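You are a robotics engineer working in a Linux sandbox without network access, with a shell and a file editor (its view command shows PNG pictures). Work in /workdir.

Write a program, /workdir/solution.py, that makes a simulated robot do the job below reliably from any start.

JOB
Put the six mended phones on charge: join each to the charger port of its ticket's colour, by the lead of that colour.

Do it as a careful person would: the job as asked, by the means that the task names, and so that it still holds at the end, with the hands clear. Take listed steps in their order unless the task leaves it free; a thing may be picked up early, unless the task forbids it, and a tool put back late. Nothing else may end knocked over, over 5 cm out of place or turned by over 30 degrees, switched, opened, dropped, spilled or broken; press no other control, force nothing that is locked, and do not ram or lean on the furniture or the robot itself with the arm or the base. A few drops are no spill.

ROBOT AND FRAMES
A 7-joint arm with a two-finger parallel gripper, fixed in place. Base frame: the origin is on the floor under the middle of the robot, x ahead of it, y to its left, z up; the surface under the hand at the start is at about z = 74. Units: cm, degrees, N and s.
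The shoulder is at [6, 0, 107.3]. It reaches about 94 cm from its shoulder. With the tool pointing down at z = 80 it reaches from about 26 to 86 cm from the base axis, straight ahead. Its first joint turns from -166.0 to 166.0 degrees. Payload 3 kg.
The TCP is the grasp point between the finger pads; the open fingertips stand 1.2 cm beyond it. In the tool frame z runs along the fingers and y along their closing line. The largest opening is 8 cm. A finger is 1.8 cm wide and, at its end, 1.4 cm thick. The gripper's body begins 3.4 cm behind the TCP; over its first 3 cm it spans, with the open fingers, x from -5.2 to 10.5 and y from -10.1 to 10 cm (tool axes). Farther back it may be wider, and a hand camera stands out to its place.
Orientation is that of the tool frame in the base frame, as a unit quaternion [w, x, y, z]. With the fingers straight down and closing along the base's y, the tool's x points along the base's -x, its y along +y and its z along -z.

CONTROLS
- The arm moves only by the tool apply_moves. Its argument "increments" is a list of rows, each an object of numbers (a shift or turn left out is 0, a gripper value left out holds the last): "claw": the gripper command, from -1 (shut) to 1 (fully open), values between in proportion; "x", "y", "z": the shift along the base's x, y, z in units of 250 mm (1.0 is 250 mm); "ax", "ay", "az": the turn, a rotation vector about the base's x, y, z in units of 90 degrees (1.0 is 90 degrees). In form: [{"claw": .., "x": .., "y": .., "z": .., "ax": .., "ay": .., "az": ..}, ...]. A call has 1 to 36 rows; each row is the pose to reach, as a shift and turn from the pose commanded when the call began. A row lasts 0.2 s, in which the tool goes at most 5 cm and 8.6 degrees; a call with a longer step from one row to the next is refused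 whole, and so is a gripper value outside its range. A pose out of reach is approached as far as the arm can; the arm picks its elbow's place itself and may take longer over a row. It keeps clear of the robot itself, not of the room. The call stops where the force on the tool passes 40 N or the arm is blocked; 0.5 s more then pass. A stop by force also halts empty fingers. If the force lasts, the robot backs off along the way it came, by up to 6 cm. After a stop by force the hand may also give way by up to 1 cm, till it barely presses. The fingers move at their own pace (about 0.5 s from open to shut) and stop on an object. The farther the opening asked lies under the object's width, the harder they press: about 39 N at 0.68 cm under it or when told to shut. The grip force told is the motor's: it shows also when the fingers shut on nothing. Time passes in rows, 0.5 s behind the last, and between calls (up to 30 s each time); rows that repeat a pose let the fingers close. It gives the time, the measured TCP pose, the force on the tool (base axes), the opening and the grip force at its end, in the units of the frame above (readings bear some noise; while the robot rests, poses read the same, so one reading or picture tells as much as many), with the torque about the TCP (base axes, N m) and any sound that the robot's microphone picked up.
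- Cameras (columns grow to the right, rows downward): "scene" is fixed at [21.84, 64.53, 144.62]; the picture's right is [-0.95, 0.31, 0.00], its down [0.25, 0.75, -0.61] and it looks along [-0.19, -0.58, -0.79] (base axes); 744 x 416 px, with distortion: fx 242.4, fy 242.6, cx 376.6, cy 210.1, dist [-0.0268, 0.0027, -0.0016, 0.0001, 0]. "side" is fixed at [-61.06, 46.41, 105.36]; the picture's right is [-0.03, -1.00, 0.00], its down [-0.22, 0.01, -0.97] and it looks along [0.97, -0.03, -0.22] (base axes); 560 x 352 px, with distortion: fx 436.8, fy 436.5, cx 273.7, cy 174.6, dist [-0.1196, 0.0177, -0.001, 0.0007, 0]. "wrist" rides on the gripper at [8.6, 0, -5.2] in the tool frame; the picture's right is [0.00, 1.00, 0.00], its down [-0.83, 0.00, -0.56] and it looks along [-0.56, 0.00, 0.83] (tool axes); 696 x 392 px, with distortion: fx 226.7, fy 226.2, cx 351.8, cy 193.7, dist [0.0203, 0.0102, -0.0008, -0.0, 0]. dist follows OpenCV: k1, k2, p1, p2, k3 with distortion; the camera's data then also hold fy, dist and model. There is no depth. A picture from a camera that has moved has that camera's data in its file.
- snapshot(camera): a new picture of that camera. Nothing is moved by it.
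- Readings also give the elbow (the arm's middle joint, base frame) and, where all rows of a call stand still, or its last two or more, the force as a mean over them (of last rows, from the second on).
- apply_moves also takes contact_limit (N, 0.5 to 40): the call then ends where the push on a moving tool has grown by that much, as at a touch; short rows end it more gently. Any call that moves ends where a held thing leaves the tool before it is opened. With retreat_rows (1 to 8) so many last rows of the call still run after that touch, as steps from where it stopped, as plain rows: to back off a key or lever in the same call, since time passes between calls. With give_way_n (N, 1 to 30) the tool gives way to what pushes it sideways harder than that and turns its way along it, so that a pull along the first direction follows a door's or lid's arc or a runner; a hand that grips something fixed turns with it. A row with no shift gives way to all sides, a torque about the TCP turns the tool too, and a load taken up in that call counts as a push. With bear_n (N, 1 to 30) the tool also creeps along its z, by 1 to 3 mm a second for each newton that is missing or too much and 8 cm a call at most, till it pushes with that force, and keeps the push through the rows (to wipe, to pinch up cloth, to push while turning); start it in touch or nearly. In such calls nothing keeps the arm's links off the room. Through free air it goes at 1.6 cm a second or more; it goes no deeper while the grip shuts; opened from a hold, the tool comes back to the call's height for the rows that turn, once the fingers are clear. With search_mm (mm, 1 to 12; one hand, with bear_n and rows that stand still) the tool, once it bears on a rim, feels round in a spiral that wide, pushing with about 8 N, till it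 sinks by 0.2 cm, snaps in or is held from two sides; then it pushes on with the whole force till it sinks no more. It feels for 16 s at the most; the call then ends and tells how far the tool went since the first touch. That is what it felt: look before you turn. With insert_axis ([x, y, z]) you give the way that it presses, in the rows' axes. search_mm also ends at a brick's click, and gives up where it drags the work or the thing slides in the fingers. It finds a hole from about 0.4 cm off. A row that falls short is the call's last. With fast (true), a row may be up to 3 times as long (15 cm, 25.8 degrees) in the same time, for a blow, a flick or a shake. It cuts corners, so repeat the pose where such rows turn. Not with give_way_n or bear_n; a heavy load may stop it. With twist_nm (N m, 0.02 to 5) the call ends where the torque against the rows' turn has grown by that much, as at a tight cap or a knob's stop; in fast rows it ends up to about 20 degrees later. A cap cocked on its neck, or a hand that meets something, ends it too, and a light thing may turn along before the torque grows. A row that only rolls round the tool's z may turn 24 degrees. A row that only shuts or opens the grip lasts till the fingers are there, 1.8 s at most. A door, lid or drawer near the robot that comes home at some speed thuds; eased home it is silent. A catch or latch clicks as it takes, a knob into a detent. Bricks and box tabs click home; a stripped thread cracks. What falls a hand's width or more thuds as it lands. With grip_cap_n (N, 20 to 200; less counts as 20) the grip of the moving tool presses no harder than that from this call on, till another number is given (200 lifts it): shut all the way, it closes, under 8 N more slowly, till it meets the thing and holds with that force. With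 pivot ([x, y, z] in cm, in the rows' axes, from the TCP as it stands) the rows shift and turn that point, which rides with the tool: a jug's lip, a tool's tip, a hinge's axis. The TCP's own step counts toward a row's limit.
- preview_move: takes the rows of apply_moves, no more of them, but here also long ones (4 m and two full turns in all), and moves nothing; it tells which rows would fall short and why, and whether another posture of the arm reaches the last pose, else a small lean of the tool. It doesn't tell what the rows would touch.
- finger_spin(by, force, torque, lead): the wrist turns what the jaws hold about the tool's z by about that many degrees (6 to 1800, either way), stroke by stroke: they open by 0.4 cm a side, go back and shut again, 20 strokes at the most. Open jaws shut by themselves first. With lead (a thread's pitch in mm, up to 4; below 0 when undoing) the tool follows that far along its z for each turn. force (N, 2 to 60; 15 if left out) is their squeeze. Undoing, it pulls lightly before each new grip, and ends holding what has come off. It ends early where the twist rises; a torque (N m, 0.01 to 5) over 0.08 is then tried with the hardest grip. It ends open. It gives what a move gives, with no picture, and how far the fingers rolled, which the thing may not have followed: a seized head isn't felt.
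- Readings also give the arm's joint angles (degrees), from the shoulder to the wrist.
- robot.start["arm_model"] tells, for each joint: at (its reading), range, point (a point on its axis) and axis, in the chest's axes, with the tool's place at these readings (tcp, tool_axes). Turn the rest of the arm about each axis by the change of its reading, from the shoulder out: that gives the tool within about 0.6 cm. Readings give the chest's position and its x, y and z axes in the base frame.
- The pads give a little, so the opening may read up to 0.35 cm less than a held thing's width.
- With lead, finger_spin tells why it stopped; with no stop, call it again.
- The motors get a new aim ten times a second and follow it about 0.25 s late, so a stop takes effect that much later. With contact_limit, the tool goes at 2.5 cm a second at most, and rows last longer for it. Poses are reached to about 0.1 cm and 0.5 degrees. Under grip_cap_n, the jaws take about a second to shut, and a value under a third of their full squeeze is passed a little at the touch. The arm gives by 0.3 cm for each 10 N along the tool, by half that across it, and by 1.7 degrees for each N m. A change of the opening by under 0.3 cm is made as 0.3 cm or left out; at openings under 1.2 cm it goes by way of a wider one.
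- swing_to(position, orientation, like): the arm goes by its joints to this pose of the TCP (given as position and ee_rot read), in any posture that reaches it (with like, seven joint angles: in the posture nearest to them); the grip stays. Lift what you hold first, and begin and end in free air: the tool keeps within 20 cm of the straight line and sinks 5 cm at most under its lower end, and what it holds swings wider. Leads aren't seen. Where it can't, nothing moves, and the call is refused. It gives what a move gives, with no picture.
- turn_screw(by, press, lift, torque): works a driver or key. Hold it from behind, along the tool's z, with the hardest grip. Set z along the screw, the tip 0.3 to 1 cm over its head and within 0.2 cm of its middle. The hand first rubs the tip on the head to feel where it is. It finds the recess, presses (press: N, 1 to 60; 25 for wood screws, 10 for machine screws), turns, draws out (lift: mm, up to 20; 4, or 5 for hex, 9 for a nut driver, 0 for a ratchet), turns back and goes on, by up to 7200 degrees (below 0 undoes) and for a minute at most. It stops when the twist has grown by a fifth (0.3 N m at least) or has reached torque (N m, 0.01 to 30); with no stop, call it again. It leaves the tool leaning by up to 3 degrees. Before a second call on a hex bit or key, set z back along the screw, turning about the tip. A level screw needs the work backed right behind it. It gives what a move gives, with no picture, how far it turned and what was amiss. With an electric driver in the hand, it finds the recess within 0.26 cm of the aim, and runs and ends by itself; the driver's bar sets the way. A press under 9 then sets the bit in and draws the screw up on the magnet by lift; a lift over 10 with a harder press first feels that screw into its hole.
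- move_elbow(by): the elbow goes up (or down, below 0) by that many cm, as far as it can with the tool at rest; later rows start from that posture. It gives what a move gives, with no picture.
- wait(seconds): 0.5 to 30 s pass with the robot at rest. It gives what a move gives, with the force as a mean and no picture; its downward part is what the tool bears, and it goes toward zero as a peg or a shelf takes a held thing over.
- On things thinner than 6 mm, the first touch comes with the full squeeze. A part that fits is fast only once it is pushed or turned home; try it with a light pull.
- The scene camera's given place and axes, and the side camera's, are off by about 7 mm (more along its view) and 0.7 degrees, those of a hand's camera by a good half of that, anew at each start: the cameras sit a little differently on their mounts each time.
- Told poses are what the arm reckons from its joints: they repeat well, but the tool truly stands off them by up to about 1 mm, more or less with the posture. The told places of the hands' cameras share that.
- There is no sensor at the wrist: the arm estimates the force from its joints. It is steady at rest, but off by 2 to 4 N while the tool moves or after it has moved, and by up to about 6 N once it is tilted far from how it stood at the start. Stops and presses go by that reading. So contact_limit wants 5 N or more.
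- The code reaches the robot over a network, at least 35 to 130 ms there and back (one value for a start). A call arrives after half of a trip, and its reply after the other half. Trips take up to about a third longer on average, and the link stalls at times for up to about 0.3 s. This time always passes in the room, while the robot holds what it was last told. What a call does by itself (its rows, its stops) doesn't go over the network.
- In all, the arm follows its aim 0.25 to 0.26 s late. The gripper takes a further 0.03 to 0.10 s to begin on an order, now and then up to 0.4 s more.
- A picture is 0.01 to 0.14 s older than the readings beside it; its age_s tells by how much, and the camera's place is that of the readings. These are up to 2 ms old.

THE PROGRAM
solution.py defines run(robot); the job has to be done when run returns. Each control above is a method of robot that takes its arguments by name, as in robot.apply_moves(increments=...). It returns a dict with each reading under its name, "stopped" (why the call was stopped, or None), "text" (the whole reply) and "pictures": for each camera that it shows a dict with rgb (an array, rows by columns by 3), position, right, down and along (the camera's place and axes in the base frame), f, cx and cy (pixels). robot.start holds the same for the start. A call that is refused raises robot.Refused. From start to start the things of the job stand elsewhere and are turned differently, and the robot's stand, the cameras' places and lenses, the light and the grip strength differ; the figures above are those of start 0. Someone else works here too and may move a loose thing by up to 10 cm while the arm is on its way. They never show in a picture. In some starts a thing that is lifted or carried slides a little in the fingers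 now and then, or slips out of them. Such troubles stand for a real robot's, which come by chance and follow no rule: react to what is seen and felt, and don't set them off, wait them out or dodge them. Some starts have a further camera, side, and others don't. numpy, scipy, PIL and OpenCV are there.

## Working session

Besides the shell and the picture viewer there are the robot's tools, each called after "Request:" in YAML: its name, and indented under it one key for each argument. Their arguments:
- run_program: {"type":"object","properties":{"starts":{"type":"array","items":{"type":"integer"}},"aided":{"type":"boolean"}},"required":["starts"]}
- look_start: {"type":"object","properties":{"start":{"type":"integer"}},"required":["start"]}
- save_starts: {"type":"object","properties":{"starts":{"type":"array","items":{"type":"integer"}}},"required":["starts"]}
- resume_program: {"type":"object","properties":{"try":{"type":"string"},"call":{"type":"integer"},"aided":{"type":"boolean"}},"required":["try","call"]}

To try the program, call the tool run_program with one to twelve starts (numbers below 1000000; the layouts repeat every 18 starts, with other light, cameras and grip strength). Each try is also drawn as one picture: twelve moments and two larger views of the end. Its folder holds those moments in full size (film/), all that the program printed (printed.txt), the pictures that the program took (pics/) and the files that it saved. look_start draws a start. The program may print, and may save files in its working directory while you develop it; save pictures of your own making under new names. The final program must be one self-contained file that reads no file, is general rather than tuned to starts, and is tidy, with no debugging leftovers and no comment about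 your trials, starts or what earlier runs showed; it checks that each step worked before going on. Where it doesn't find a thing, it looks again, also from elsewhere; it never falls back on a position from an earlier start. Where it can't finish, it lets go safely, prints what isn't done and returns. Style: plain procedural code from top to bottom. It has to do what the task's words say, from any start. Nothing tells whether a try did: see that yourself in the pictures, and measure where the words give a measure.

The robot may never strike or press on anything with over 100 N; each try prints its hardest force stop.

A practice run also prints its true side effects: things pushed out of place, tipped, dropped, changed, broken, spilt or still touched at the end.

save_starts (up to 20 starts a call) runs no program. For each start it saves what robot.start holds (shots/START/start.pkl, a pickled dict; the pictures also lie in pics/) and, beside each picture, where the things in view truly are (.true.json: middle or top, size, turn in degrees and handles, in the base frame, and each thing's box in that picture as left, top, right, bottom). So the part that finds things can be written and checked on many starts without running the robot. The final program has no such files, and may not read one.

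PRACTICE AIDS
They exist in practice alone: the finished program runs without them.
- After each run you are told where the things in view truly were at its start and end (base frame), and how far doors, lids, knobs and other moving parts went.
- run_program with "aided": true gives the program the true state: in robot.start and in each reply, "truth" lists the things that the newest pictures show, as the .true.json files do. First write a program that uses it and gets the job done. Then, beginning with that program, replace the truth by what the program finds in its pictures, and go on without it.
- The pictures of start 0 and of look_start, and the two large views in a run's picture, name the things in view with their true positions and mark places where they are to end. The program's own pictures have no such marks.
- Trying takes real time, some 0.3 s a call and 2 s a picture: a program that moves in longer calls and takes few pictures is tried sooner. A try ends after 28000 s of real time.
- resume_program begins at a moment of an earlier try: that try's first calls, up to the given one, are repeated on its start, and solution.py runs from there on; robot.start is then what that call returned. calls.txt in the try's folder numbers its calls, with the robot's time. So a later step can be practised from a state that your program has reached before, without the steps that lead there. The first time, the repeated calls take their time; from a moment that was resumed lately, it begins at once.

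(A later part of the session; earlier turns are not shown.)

```bash
cd /workdir && cat src/p5.py src/p6.py
```

```text
# ---------------------------------------------------------------- the job

def forget_pulled_plugs(survey):
    """Count a plug as loose again where the pictures show its socket empty."""
    for plug in seated_plugs():
        top = grid(np.linspace(-0.8, 0.8, 9), np.linspace(-0.4, 0.4, 5), PLUGS[plug["kind"]]["height"] / 2)
        seen = np.array([labels_at(view, apply(plug["pose"], top)) for view, _, _ in survey])
        if np.sum(seen == plug["colour"]) < np.sum(seen == BARE):
            log('  PULLED', name(plug), np.sum(seen == plug["colour"]), np.sum(seen == BARE))
            state["home"].remove((plug["colour"], plug["kind"]))


def ends_home(colour):
    return sum((colour, kind) in state["home"] for kind in PLUGS)


def laying_place(colour, others):
    """The y, best beyond the last phone on its side, at which a lead's plugs would lie clear, and how badly it fits."""
    ys = np.sign(state["phones"][colour][1]) * np.arange(10.0, state["span"] + 4.0, 0.5)
    ys = ys[ys > state["wall"] + 12.0]
    room = np.min([gaps(grid(np.arange(-13.0, -5.0), ys + side, 0.2), others).min(0) for side in (-4.5, 4.5)], 0)
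    cost = 2.0 * np.maximum(4.0 - room, 0.0) + 0.3 * np.abs(np.abs(ys) - state["span"])
    return ys[cost.argmin()], cost.min()


def lies_ready(lead, others):
    """Whether a lead lies by itself, out on the side of its phone."""
    outward = max(plug["pose"][1, 3] * np.sign(state["phones"][lead["colour"]][1]) for plug in lead["ends"])
    return abs(outward - state["span"]) < 6.0 and gaps(lead["cells"], others).min() > 1.0


def harm(first, second):
    """What speaks against joining one loose lead before another."""
    touching = gaps(first["cells"], second["cells"]) < 0.5
    pieces = [first["cells"][first["pieces"] == piece] for piece in set(first["pieces"])]
    breaks = sum(gaps(second["cells"], piece) < 1.2 for piece in pieces)
    covered = touching & (gaps(first["cells"], second["cells"][breaks > 1]) < 0.6)
    off = first["off"] - first["off"].min()
    cost = 8.0 * (1.0 - off[covered].min(initial=12.0) / 12.0) ** 2 + 0.5 * (4.0 - off[touching].min(initial=4.0))
    cost += 3.0 * covered.any() + 5.0 * (second["overhangs"] and touching.any())
    cost += laying_place(first["colour"], second["cells"])[1]
    own, other = (state["phones"][lead["colour"]][1] for lead in (first, second))
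    return cost + 6.0 * (own * other > 0 and abs(own) > max(abs(other), state["span"] - 4.0)) + 0.01 * abs(own)


def next_lead(leads):
    """Finish a begun lead, else begin the order of leads that does the least harm; one that keeps failing waits."""
    loose = [lead for lead in leads if not lead["seats"]]
    harms = {(i, j): harm(loose[i], loose[j]) for i, j in itertools.permutations(range(len(loose)), 2)}
    totals = [(sum(harms[pair] for pair in itertools.combinations(order, 2)), order[0])
              for order in itertools.permutations(range(len(loose))) if order]
    costs = {lead["colour"]: 10.0 * state["goes"][lead["colour"]] - 70.0 for lead in leads if lead["seats"]}
    for index, colour in enumerate(lead["colour"] for lead in loose):
        loss = min(total for total, first in totals if first == index) - min(totals)[0]
        costs[colour] = loss + 0.5 * state["goes"][colour] ** 2 - 30.0 * (colour in state["on_top"])
    log('  costs', {COLOURS[c][0]: round(float(v), 1) for c, v in costs.items()})
    return min(leads, key=lambda it: costs[it["colour"]], default=None)


def attend_to(plug, plugs, survey):
    """One go at a plug: draw it out if it is hemmed in, else take it and plug it in or lay it down better."""
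    state["tries"].setdefault(name(plug), []).append(plug["pose"])
    views = inspect(plug)
    if not views:
        return
    plan = plan_plug_grasp(plug, views, plugs)
    if plan["cost"] > 6.0 and drag_out(plug, plugs, plan["cost"] - 2.0):
        return
    held = take(plug, plan)
    if held is None:
        return
    _, pitch, roll = angles(held)
    if held[0, 0] > 0 and pitch > -7 and abs(roll) < 20 and plug_in(plug, held):
        state["home"].add((plug["colour"], plug["kind"]))
        state["goes"][plug["colour"]] = 0
    else:
        put_down(plug, held, survey)


def work_on(lead, others, plugs, survey):
    """One go at a lead: take a plug of it if it lies ready for that, else move the lead."""
    colour, goes, on_top = lead["colour"], state["goes"][lead["colour"]], lead["colour"] in state["on_top"]
    state["on_top"] = state["on_top"][1:] if on_top else []
    state["goes"][colour] += not on_top
    if lead["seats"]:
        ready = goes % 4 < 3
        seat = lead["seats"][0]
        socket = socket_pose(colour, OTHER_END[seat["kind"]])
        y = np.clip(socket[1, 3], seat["pose"][1, 3] - 12.0, seat["pose"][1, 3] + 12.0)
    else:
        ready = on_top or goes % 6 > 3 or goes < 2 and len(lead["ends"]) == 2 and lies_ready(lead, others)
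        y = laying_place(colour, others)[0]
    if ready and lead["ends"]:
        plug = min(lead["ends"], key=lambda it: abs(it["pose"][1, 3]) + 10 * len(state["tries"].get(name(it), [])))
        log(state['turn'], name(plug), 'of', len(plugs), plug["pose"][:3, 3].round(1), angles(plug["pose"]).round(), 't', state["reading"]["time_s"])
        attend_to(plug, [other for other in plugs if other is not plug], survey)
        return
    log(state['turn'], 'LAY', COLOURS[colour], round(y, 1), round(laying_place(colour, others)[1], 1), 't', state["reading"]["time_s"])
    if lay_out(lead, y, plugs):
        state["on_top"] = [colour] * 2


def check_seats(earlier_checks):
    """Look at each seated plug from close by, and push home any that stands out or askew; give all that were amiss."""
    amiss = []
    for plug in sorted(seated_plugs(), key=lambda it: it["pose"][1, 3], reverse=bool(aim()[1, 3] > 0)):
        offset, size = sight_seat(plug), PLUGS[plug["kind"]]
        if offset is None:
            amiss.append(plug)
        elif (-offset[0, 3] > size["slack"] + 0.03 * earlier_checks
              or abs(angles(offset)[0]) > size["skew"] + 0.5 * earlier_checks):
            amiss.append(plug)
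            press_back(plug, offset)
    return amiss


def join_leads():
    """Survey the bench and do the next step, till every plug is seen to be home or the goes are used up."""
    blind = checks = 0
    for turn in range(MOST_GOES + 1):
        survey = survey_bench(4.0 * blind)
        forget_pulled_plugs(survey)
        dump('survey', survey, []); state['turn'] = turn
        last = blind > 2 or checks > 3 or turn == MOST_GOES
        if len(state["home"]) == 2 * len(state["phones"]) or last:
            amiss = check_seats(checks)
            checks += 1
            if last or not amiss:
                state["home"] -= {(plug["colour"], plug["kind"]) for plug in amiss}
                return
            continue
        if turn == 0:
            state["edge"] = find_edge(survey)
        plugs, leads = loose_plugs(survey), map_leads(survey)
        dump('survey', survey, plugs)
        seen = [leads[colour] for colour in state["phones"] if len(leads[colour]["cells"]) and ends_home(colour) < 2]
        for lead in seen:
            measure_lead(lead, plugs)
            state["wall"] = min(state["wall"], lead["cells"][:, 1].min() - 0.3)
        lead = next_lead(seen)
        blind = blind + 1 if lead is None else 0
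        if lead is not None:
            work_on(lead, np.vstack([other["cells"] for other in leads if other is not lead]), plugs, survey)


def run(robot):
    state.update(robot=robot, reading=robot.start, frame=pose([0, 0, BENCH_Z]), aim_in_base=hand_in_base(robot.start),
                 home=set(), tries={}, misses=[], mistaken=[[] for _ in COLOURS], on_top=[], goes=[0] * len(COLOURS))
    state["told_mount"] = np.linalg.inv(hand_in_base(robot.start)) @ told_camera(robot.start["pictures"]["wrist"])
    state["mount"] = state["told_mount"]
    if not survey_rack():
        print("Not done: the charger and the phones were not found.")
        return
    try:
        join_leads()
        rise(19.0)
    except robot.Refused as refusal:
        print("Stopped, as a move was refused:", refusal)
        lower_to_bench()
        let_go(1.0)
        rise(CARRY_HEIGHT)
    for colour, kind in itertools.product(range(len(COLOURS)), PLUGS):
        if (colour, kind) not in state["home"]:
            print(f"Not done: the {name(dict(colour=colour, kind=kind))} is not in its socket.")
    log('home', len(state["home"]), 't', state["reading"]["time_s"])
# ---------------------------------------------------------------- laying a lead out

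def map_leads(parts):
    """For each colour, the points of the bench that its lead covers and the unbroken piece that each lies on."""
    low, high = np.min([part[1] for part in parts], 0), np.max([part[2] for part in parts], 0)
    points = grid(np.arange(max(low[0], state["edge"] + 0.2), high[0], CELL), np.arange(low[1], high[1], CELL), 0.2)
    label = np.full(points.shape[:2], UNSEEN)
    for view, low, high in parts:
        span = (points[0, :, 1] >= low[1]) & (points[0, :, 1] < high[1])
        seen = labels_at(dict(view, label=view["faint"]), points[:, span])
        label[:, span] = np.where(label[:, span] == UNSEEN, seen, label[:, span])
    leads = []
    for colour in range(len(COLOURS)):
        _, pieces, stats, _ = cv2.connectedComponentsWithStats(np.uint8(label == colour))
        own = (pieces > 0) & (stats[pieces, 4] * CELL ** 2 > 0.4)
        leads.append(dict(colour=colour, cells=points[own], pieces=pieces[own]))
    return leads


def gaps(points, cells):
    """How far each of the points lies from the nearest of the cells."""
    return cKDTree(np.vstack([cells, [0.0, 0.0, 100.0]])).query(points)[0]


def measure_lead(lead, plugs):
    """Add to a lead its loose plugs and, for each cell, how far along the cable that lies from the place to lift it by.

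    That place is the middle or, once one end is home, two thirds of the way to the other.
    """
    lead["ends"] = [plug for plug in plugs if plug["colour"] == lead["colour"]]
    lead["seats"] = [plug for plug in seated_plugs() if plug["colour"] == lead["colour"]]
    nodes = np.unique(np.round(lead["cells"] / 0.3), axis=0) * 0.3
    ends = [plug["pose"][:3, 3] for plug in lead["seats"] or lead["ends"]] or [nodes[nodes[:, 0].argmax()]]
    steps, tree = np.linalg.norm(nodes[:, None] - nodes, axis=2), cKDTree(nodes)
    links = np.where(steps < 1.0, steps, 1.3 * steps * (steps < 4.0))
    along = dijkstra(links, indices=tree.query(ends)[1], min_only=True)[tree.query(lead["cells"])[1]]
    lead["off"] = np.abs(along - HALF_LEAD * (1.35 if lead["seats"] else 1.0)).clip(0, HALF_LEAD)
    lead["front"] = np.mean(ends, 0)
    lead["middle"] = lead["cells"][lead["off"].argmin()]
    lead["overhangs"] = lead["middle"][0] < state["edge"] + 1.0 and lead["off"].min() > 2.0 and not lead["seats"]


def cable_spots(cells):
    """Level poses along the cable that covers these cells."""
    spots, left = [], cells
    while len(left):
        near = cells[np.linalg.norm(cells - left[0], axis=1) < 0.8]
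        _, extent, axes = np.linalg.svd(near - near.mean(0), full_matrices=False)
        if len(near) > 12 and extent[0] > 2.5 * extent[1]:
            spots.append(pose([*near.mean(0)[:2], 0], np.degrees(np.arctan2(axes[0, 1], axes[0, 0]))))
        left = left[np.linalg.norm(left - left[0], axis=1) > 0.45]
    return spots


def plan_pinch(colour, level, views, plugs):
    """A grasp on a cable; it costs more where the cable is off the bench or may hide another strand under it."""
    taken, foreign = obstacles(colour, views, level, plugs, top=1.2)
    plan = plan_grasp(level, taken, foreign, CABLE_WIDTH + 0.2, [0.0], [])
    hidden = min(area(foreign, -2.6, 0.0, -0.7, 0.7), area(foreign, 0.0, 2.6, -0.7, 0.7))
    between = [apply(level, grid(np.linspace(-0.6, 0.6, 7), np.array([side]), z))
               for z in (0.2, 0.5) for side in (-0.1, 0.1)]
    shown = max(min(np.mean(labels_at(view, points) == colour) for view in views) for points in between)
    return dict(plan, cost=plan["cost"] + 60.0 * hidden + 8.0 * (1.0 - shown))


def choose_pinch(lead, centre, views, y, plugs):
    """The best pinch on a lead near centre, with the pose in which to lay that spot down at y."""
    colour, tree, plans = lead["colour"], cKDTree(lead["cells"]), []
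    least, leeway = lead["off"].min(), 14.0 if lead["overhangs"] else 7.0
    for spot in cable_spots(map_leads([(views[1], centre - 8, centre + 8)])[colour]["cells"]):
        distance, nearest = tree.query(spot[:3, 3])
        off = lead["off"][nearest]
        for level in (spot, spot @ pose(yaw=180)):
            turn = -90.0 * np.sign(np.cross(level[:3, 3] - lead["cells"].mean(0), level[:3, 0])[2])
            laid = pose([state["edge"] + 3.0 - 0.6 * max(off - 2.0, 0.0), y, 0], turn)
            if distance < 1.0 and off < least + leeway and wrist_allows(level):
                plan = plan_pinch(colour, level, views, plugs)
                plan["cost"] += 0.5 * min(off - least, 7.0) + 0.002 * abs(wrist_turn(level) - wrist_turn(aim()))
                plans.append(dict(plan, cost=plan["cost"] + 1.0 * (not wrist_allows(laid)), off=off, laid=facing(laid)))
    worth = 4.0 + 4.0 * max(state["goes"][colour], 1)
    plans = sorted(plans, key=lambda it: it["cost"])[:24]
    return next((plan for plan in plans if plan["cost"] < worth and grasp_pose(plan, LEANS, [0]) is not None), None)


def hang_and_lay(laid, length):
    """Lift the pinched lead till it hangs free, then lower it on an arc, plugs first, to end just over laid."""
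    start = aim()
    y, yaw = max(start[1, 3], state["wall"] + 12.0), angles(start)[0]
    lift = [pose(start[:3, 3] + [0, 0, 4.0], yaw), pose([max(start[0, 3], -25.0), y, length], yaw),
            pose([-18.0, y, length + 6.0], yaw)]
    if not move(*map(reachable, lift), step=1.0, rest=0, contact_limit=8):
        if holding():
            move(pose([0, 0, 0.5]) @ start, step=1.0, contact_limit=12)
        return False
    arc = [pose([(length - 1.0) * (1 - np.sin(angle)), 0, 0.2 + length * np.cos(angle)]) @ laid
           for angle in np.radians(np.arange(10, 81, 10))]
    unwind_arm()
    if (holding() and travel(reachable(pose([-18.0, laid[1, 3], length + 6.0], angles(laid)[0])), step=1.6)
            and move(reachable(pose([0, 0, 3.0]) @ arc[0]), step=1.6, rest=3) and move(*map(reachable, arc), step=1.3)):
        return holding()
    lower_to_bench()
    return False


def lay_out(lead, y, plugs):
    """Lift a lead by its middle, out of the others, and lay it straight at y; tell whether it now lies there.

    A lead that can't be had by its middle, or has one end home, is only drawn onto the bench or into the open.
    """
    middle, ahead = lead["middle"], (lead["front"] - lead["middle"]) * [1, 1, 0]
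    across = np.degrees(np.arctan2(ahead[1], ahead[0])) + (-90 if middle[1] < -30 else 90)
    centre = middle + lead["overhangs"] * min(0.6 * lead["off"].min(), 5.0) * ahead / np.linalg.norm(ahead)
    views = look_twice(facing(pose([*centre[:2], 0], across)))
    plan = choose_pinch(lead, centre, views, y, plugs)
    if plan is None:
        log('  no pinch', middle.round(1))
        return False
    log('  pinch', middle[:2].round(1), round(lead["off"].min(), 1), 'spot', plan["level"][:2, 3].round(1), angles(plan["level"])[0].round(), 'off', round(plan["off"], 1), 'c', round(plan["cost"], 1), 'DRAG' if lead["overhangs"] and plan["off"] > 5.0 else angles(plan["laid"])[0].round())
    dump('obst', *obstacles(lead["colour"], views, plan["level"], plugs, top=1.2), plan)
    done = False
    if 0.06 < close_on(plan, LEANS, [0]) < 0.5:
        state["misses"].pop()
        if lead["overhangs"] and plan["off"] > 5.0:
            ahead *= np.clip(-6.0 - lead["front"][0], 3.0, plan["off"] + 2.0) / np.linalg.norm(ahead)
            move(pose(ahead + [0, 0, 0.3]) @ aim(), step=0.8, contact_limit=8)
        elif lead["seats"] or plan["off"] > 7.5:
            log('  DRAW')
            if not carry(reachable(pose([-11.0 if aim()[0, 3] < -26.0 else -23.0, y, 1.5], angles(aim())[0]))):
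                lower_to_bench()
        else:
            done = hang_and_lay(plan["laid"], HALF_LEAD + 1.4 + 0.9 * plan["off"])
    let_go(1.0)
    return done
```

```bash
cd /workdir && cat src/p1.py
```

```text
"""Join six phones to a six-port charger, each by the lead of its ticket's colour.

Lengths are in cm and angles in degrees.  The work frame has its origin on the bench under the
middle of the charger's front; x points into the sockets, y to the left and z up.  The hand frame
has its origin between the fingertips; x points away from the wrist camera and z up the fingers.
A plug's frame has its origin in the middle of its coloured body, and x points to its metal tip.
A level pose lies flat on the bench.  Each lead has a wide plug for the charger and a slim one for
its phone.

The wrist camera finds the charger and the tickets.  Then, go by go, the bench is surveyed and one
step is done: a lead is lifted out of the others and laid straight, or one of its plugs is taken
and pushed home.  At the end every plug is looked at from close by.
"""
import itertools

import cv2
import numpy as np
from scipy.sparse.csgraph import dijkstra
from scipy.spatial import cKDTree
from scipy.spatial.transform import Rotation

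COLOURS = ["red", "orange", "yellow", "green", "blue", "purple"]
HUES = np.radians([0.0, 26.5, 51.0, 137.0, 224.5, 266.0])
BARE, UNSEEN = -1, -2
BENCH_Z = 74.0
SHOULDER = np.array([6.0, 0.0, 107.3])
HAND_LENGTH, WRIST_OFFSET, LEAST_REACH = 21.9, 8.8, 25.0

TCP_IN_HAND = np.array([[-1.0, 0, 0, 0], [0, 1, 0, 0], [0, 0, -1, 1.2], [0, 0, 0, 1]])

PORT_PITCH = 3.1
TOP_LABEL = dict(x=1.89, z=4.81, length=3.17, width=2.7)
FRONT_LABEL = dict(z=3.98, height=1.11, width=2.43)
TICKET = dict(x=4.21, z=3.08, length=5.78, width=5.05)
RACK_HEIGHT, RACK_LIP = 4.9, 0.9

PLUGS = dict(wide=dict(length=2.39, width=1.55, height=0.80, tip=0.87, grip=1.52, socket_z=2.45, slack=0.16, skew=6.0),
             slim=dict(length=2.19, width=1.18, height=0.67, tip=0.60, grip=1.14, socket_z=2.62, slack=0.05, skew=4.0))
OTHER_END = dict(wide="slim", slim="wide")
RELIEF_LENGTH, RELIEF_WIDTH, CABLE_WIDTH = 1.05, 0.5, 0.35
FINGER_WIDTH, FINGER_THICK, FINGER_ROW = 1.8, 1.42, 245
WRIST_RANGE = (-100.0, 200.0)
TIP_GAP, CARRY_HEIGHT = 0.1, 9.0
HALF_LEAD, WALL_ROOM = 23.0, 13.3
LEANS = (0, 8, -8, 15, -15, 21, -21, 27, -27, 33, -33)
TILTS = (0, 3, 6)
CELL = 0.1
MOST_GOES = 80

state = {}


# ---------------------------------------------------------------- geometry

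def pose(position=(0, 0, 0), yaw=0.0, pitch=0.0, roll=0.0):
    """Pose matrix; a positive pitch lowers the frame's x axis."""
    matrix = np.eye(4)
    matrix[:3, :3] = Rotation.from_euler("ZYX", [yaw, pitch, roll], degrees=True).as_matrix()
    matrix[:3, 3] = position
    return matrix


def angles(matrix):
    return Rotation.from_matrix(matrix[:3, :3]).as_euler("ZYX", degrees=True)


def apply(matrix, points):
    return np.asarray(points, float) @ matrix[:3, :3].T + matrix[:3, 3]


def wrap(angle):
    return (angle + 180.0) % 360.0 - 180.0


def rectangle(centre, side_a, side_b):
    centre, a, b = np.array(centre, float), np.array(side_a) / 2, np.array(side_b) / 2
    return np.array([centre - a - b, centre + a - b, centre + a + b, centre - a + b])


# ---------------------------------------------------------------- arm

def hand_in_base(reading):
    w, x, y, z = reading["ee_rot"]
    tcp = np.eye(4)
    tcp[:3, :3] = Rotation.from_quat([x, y, z, w]).as_matrix()
    tcp[:3, 3] = reading["position"]
    return tcp @ np.linalg.inv(TCP_IN_HAND)


def hand():
    """The measured pose of the hand in the work frame."""
    return np.linalg.inv(state["frame"]) @ hand_in_base(state["reading"])


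def aim():
    """The commanded pose of the hand in the work frame."""
    return np.linalg.inv(state["frame"]) @ state["aim_in_base"]


def force():
    """The force on the hand in the work frame."""
    reading = state["reading"]
    return np.array(reading.get("mean force", reading["contact_force"])) @ state["frame"][:3, :3]


def shoulder():
    return apply(np.linalg.inv(state["frame"]), SHOULDER)


def bearing(matrix):
    """The direction from the shoulder to a pose, in the base frame."""
    x, y, _ = (state["frame"] @ matrix)[:3, 3] - SHOULDER
    return float(np.degrees(np.arctan2(y, x)))


def wrist_turn(matrix):
    """The hand's yaw from the direction that points away from the robot, as the wrist counts it."""
    return float(wrap(angles(state["frame"] @ matrix)[0] - bearing(matrix) - 50.0) + 50.0)


def row_to(matrix, opening=None):
    """The row that takes the hand from its commanded pose to this one."""
    start, goal = state["aim_in_base"] @ TCP_IN_HAND, state["frame"] @ matrix @ TCP_IN_HAND
    shift = (goal[:3, 3] - start[:3, 3]) / 25.0
    turn = Rotation.from_matrix(goal[:3, :3] @ start[:3, :3].T).as_rotvec(degrees=True) / 90.0
    row = dict(zip(["x", "y", "z", "ax", "ay", "az"], map(float, [*shift, *turn])))
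    if opening is not None:
        row["claw"] = float(np.clip(opening / 4.0 - 1.0, -1.0, 1.0))
    return row


def send(path, opening=None, **options):
    """Drive the hand through the poses of path, one row each; tell whether it got through."""
    for first in range(0, len(path), 36):
        part = path[first:first + 36]
        state["reading"] = state["robot"].apply_moves(increments=[row_to(goal, opening) for goal in part], **options)
        state["aim_in_base"] = state["frame"] @ part[-1]
        if state["reading"]["stopped"] or "short by" in state["reading"]["text"]:
            log('  STOP', state["reading"]["stopped"], hand()[:3, 3].round(2), aim()[:3, 3].round(2), force().round(1))
            state["aim_in_base"] = hand_in_base(state["reading"])
            return False
    return True


def in_reach(matrix):
    """Whether the arm gets the hand there without folding up."""
    x, y, z = apply(np.linalg.inv(matrix), shoulder())
    return (np.hypot(np.hypot(x, y) - WRIST_OFFSET, z - HAND_LENGTH) > LEAST_REACH
            and "would fall short" not in state["robot"].preview_move(increments=[row_to(matrix)]))


def holding():
    return state["reading"]["grip_width"] > 0.06 and state["reading"]["grasp_force"] > 5.0


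def set_fingers(opening, **options):
    send([aim()] * 3, opening, **options)
    return state["reading"]["grip_width"]


def line(start, goal, step, turn_step=4.8):
    """Poses from start to goal, turning the way that the wrist allows."""
    first, last = angles(start), angles(goal)
    turn = wrap(last - first)
    turn[0] += 360.0 * round((wrist_turn(goal) - wrist_turn(start) - turn[0]) / 360.0)
    shift = goal[:3, 3] - start[:3, 3]
    count = int(max(1, np.ceil(np.linalg.norm(shift) / step), np.ceil(np.abs(turn).sum() / turn_step)))
    return [pose(start[:3, 3] + shift * i / count, *(first + turn * i / count)) for i in range(1, count + 1)]


def move(*goals, step=4.0, opening=None, rest=1, **options):
    """Go to each of the goals in turn, by straight lines."""
    path = [aim()]
    for goal in goals:
        path += line(path[-1], goal, step)
    return send(path[1:] + path[-1:] * rest, opening, **options)


def unwind_arm():
    """With the hand at rest in free air, bring the arm back to its plain posture if it has wound away from it."""
    reading = state["reading"]
    if abs(reading["joint angles"][2]) > 28.0 and hand()[2, 3] > 5.5:
        plain = [bearing(hand()), 0, 0, 130, 0, 50, -wrist_turn(hand())]
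        try:
            state["reading"] = state["robot"].swing_to(position=reading["position"], orientation=reading["ee_rot"],
                                                       like=plain)
        except state["robot"].Refused:
            log('  swing refused', reading["joint angles"])
            return
        state["aim_in_base"] = hand_in_base(state["reading"])
        log('  UW', round(reading["joint angles"][2]), round(state["reading"]["joint angles"][2]))


def travel(goal, step=4.0, opening=None):
    """Go through free air in legs short enough for the arm to keep its posture; tell whether the hand got there."""
    for _ in range(2):
        path = line(aim(), goal, step)
        through = True
        for leg in np.array_split(np.array(path), np.ceil(len(path) * step / 48.0)):
            through = through and send([*leg, leg[-1]], opening)
            unwind_arm()
        if through or "left the tool" in state["reading"]["text"]:
            break
    return through


# ---------------------------------------------------------------- pictures

def told_camera(picture):
    u, _, vt = np.linalg.svd(np.array([picture["right"], picture["down"], picture["along"]], float).T)
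    matrix = np.eye(4)
    matrix[:3, :3] = u @ vt
    matrix[:3, 3] = picture["position"]
    return matrix


def digest(picture):
    """White-balance a picture on the bench, and split it into the six colours."""
    rgb = picture["rgb"].astype(np.float32)
    upper = rgb[:240:3, ::3].reshape(-1, 3)
    plain = upper[upper.min(1) > 0.62 * upper.max(1)]
    plain = plain[plain.sum(1) >= np.median(plain.sum(1))] if len(plain) else upper
    rgb = cv2.GaussianBlur(rgb / np.maximum(np.median(plain, 0), 1.0), (0, 0), 0.5)
    high, chroma = rgb.max(2), rgb.max(2) - rgb.min(2)
    hue = np.radians(cv2.cvtColor(rgb, cv2.COLOR_RGB2HSV)[..., 0])
    off = np.abs((hue - HUES[:, None, None] + np.pi) % (2 * np.pi) - np.pi).astype(np.float32)
    maps = chroma * np.clip(1.3 - off / 0.33, 0.0, 1.0)
    coloured = (chroma > 0.3 * high) & (chroma > 0.1) & (off.min(0) < 0.33)
    lens = np.array([[picture["f"], 0, picture["cx"]], [0, picture.get("fy", picture["f"]), picture["cy"]], [0, 0, 1]])
    label = np.where(coloured, off.argmin(0), BARE).astype(np.int8)
    faint = np.where(coloured | (maps.max(0) > 0.15), off.argmin(0), BARE).astype(np.int8)
    return dict(maps=maps, grey=rgb.mean(2), label=label, faint=faint, lens=lens,
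                dist=np.array(picture.get("dist", np.zeros(5)), float))


def look():
    """A wrist picture with the pose that the hand, at rest in free air, had for it."""
    picture = state["robot"].snapshot(camera="wrist")["pictures"]["wrist"]
    view = digest(picture)
    view["hand_in_base"] = told_camera(picture) @ np.linalg.inv(state["told_mount"])
    state["aim_in_base"] = view["hand_in_base"]
    return view


def hand_of(view):
    return np.linalg.inv(state["frame"]) @ view["hand_in_base"]


def camera_of(view):
    return hand_of(view) @ state["mount"]


def project(view, points, camera=None):
    """Pixels of points; those far outside the field of view are put well off the picture."""
    camera = camera_of(view) if camera is None else camera
    local = (np.asarray(points, float) - camera[:3, 3]) @ camera[:3, :3]
    depth = np.maximum(local[..., 2], 1e-3)
    x, y = np.clip(local[..., 0] / depth, -3, 3), np.clip(local[..., 1] / depth, -3, 3)
    k1, k2, p1, p2, k3 = view["dist"]
    r2 = x * x + y * y
    gain = 1 + r2 * (k1 + r2 * (k2 + r2 * k3))
    u = x * gain + 2 * p1 * x * y + p2 * (r2 + 2 * x * x)
    v = y * gain + 2 * p2 * x * y + p1 * (r2 + 2 * y * y)
    lens = view["lens"]
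    return np.stack([lens[0, 0] * u + lens[0, 2], lens[1, 1] * v + lens[1, 2]], -1)


def on_plane(view, pixels, z):
    """The points at height z that these pixels show."""
    camera = camera_of(view)
    flat = cv2.undistortPoints(np.array(pixels, float).reshape(-1, 1, 2), view["lens"], view["dist"]).reshape(-1, 2)
    rays = np.c_[flat, np.ones(len(flat))] @ camera[:3, :3].T
    return camera[:3, 3] + rays * ((z - camera[2, 3]) / np.minimum(rays[:, 2], -1e-3))[:, None]


def sample(image, pixels, outside=0.0, smooth=True):
    pixels = pixels.astype(np.float32)
    return cv2.remap(image.astype(np.float32, copy=False), pixels[..., 0], pixels[..., 1],
                     cv2.INTER_LINEAR if smooth else cv2.INTER_NEAREST, borderValue=outside)


def grid(xs, ys, z):
    x, y = np.meshgrid(xs, ys, indexing="ij")
    return np.stack([x, y, np.full_like(x, z)], -1)


# ---------------------------------------------------------------- fitting outlines

def outline_marks(view, corners, shapes, reach):
    """Find the edges of convex shapes within reach pixels of their projected corners.

    A shape is (corner indices, map index, whether its outline is closed).  Each mark holds the two
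    corners of its side, its place along that side, the edge's pixel and the outward normal.
    """
    height, width = view["label"].shape
    steps = np.arange(-reach - 2.5, reach + 2.51, 0.25)
    marks, tried = [np.zeros((0, 7))], 0
    for indices, channel, closed in shapes:
        points = corners[indices]
        if np.abs(points - [width / 2, height / 2]).max() > width:
            continue
        order = indices[cv2.convexHull(points.astype(np.float32), returnPoints=False).ravel()] if closed else indices
        spots = []
        for i, j in zip(order, np.roll(order, -1) if closed else order[1:]):
            along = corners[j] - corners[i]
            length = np.linalg.norm(along)
            if length < 5.0:
                continue
            normal = np.array([along[1], -along[0]]) / length
            normal *= np.sign(normal @ (corners[i] - points.mean(0)))
            spots += [[i, j, t, *(corners[i] + t * along), *normal]
                      for t in np.linspace(0.15, 0.85, int(np.clip(length / 3, 2, 12)))]
        spots = np.array(spots).reshape(-1, 7)
        spots = spots[(np.abs(spots[:, 3:5] - [width / 2, height / 2]) < [width / 2 - 8, height / 2 - 8]).all(1)]
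        if not len(spots):
            continue
        tried += len(spots)
        profile = sample(view["maps"][channel], spots[:, None, 3:5] + steps[:, None] * spots[:, None, 5:7])
        inner, outer = profile[:, :-20], profile[:, 20:]
        drop = profile[:, 7:-13] - profile[:, 13:-7]
        drop = np.where((outer < 0.45 * inner) & (inner > 0.1), drop, 0.0) / (1 + (steps[10:-10] / (1.5 * reach)) ** 2)
        best = drop.argmax(1)
        around = np.take_along_axis(profile, best[:, None] + np.arange(3, 18), 1)
        share = (around - around[:, -1:]) / np.maximum(around[:, :1] - around[:, -1:], 1e-3)
        spots[:, 3:5] += (steps[best + 3] + 0.25 * (share.sum(1) - 0.5))[:, None] * spots[:, 5:7]
        marks.append(spots[(drop.max(1) > 0.04) & (best > 0) & (best < drop.shape[1] - 1)])
    return np.vstack(marks), tried


def mark_errors(corners, marks):
    first, second, share = corners[marks[:, 0].astype(int)], corners[marks[:, 1].astype(int)], marks[:, 2:3]
    return ((first + share * (second - first) - marks[:, 3:5]) * marks[:, 5:7]).sum(1)


def fit(model, shapes, views, start, spread, reaches):
    """Adjust the values of model(values, view) -> corner pixels till its shapes lie on the pictures' edges.

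    Gives the values and, for each view, the share of the outline that was found where it belongs.
    """
    start, spread = np.array(start, float), np.array(spread, float)
    values = start.copy()
    for reach in reaches:
        found = [outline_marks(view, model(values, view), shapes, reach) for view in views]

        def errors(trial):
            return np.concatenate([mark_errors(model(trial, view), marks) for view, (marks, _) in zip(views, found)])

        error = errors(values)
        slopes = np.array([errors(values + 0.01 * nudge) - error for nudge in np.diag(spread)]).T / 0.01
        change = np.zeros(len(values))
        for scale in np.array([1.0, 0.6, 0.35, 0.25, 0.25]) * reach:
            weights = 1.0 / (1 + ((error + slopes @ change) / scale) ** 2) ** 2
            change = np.linalg.solve(slopes.T @ (weights[:, None] * slopes) + np.eye(len(values)),
                                     (start - values) / spread - slopes.T @ (weights * error))
        values = values + change * spread
    support = [np.sum(np.abs(mark_errors(model(values, view), marks)) < 1.0) / max(tried, 8)
               for view, (marks, tried) in zip(views, found)]
    return values, np.array(support)
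```

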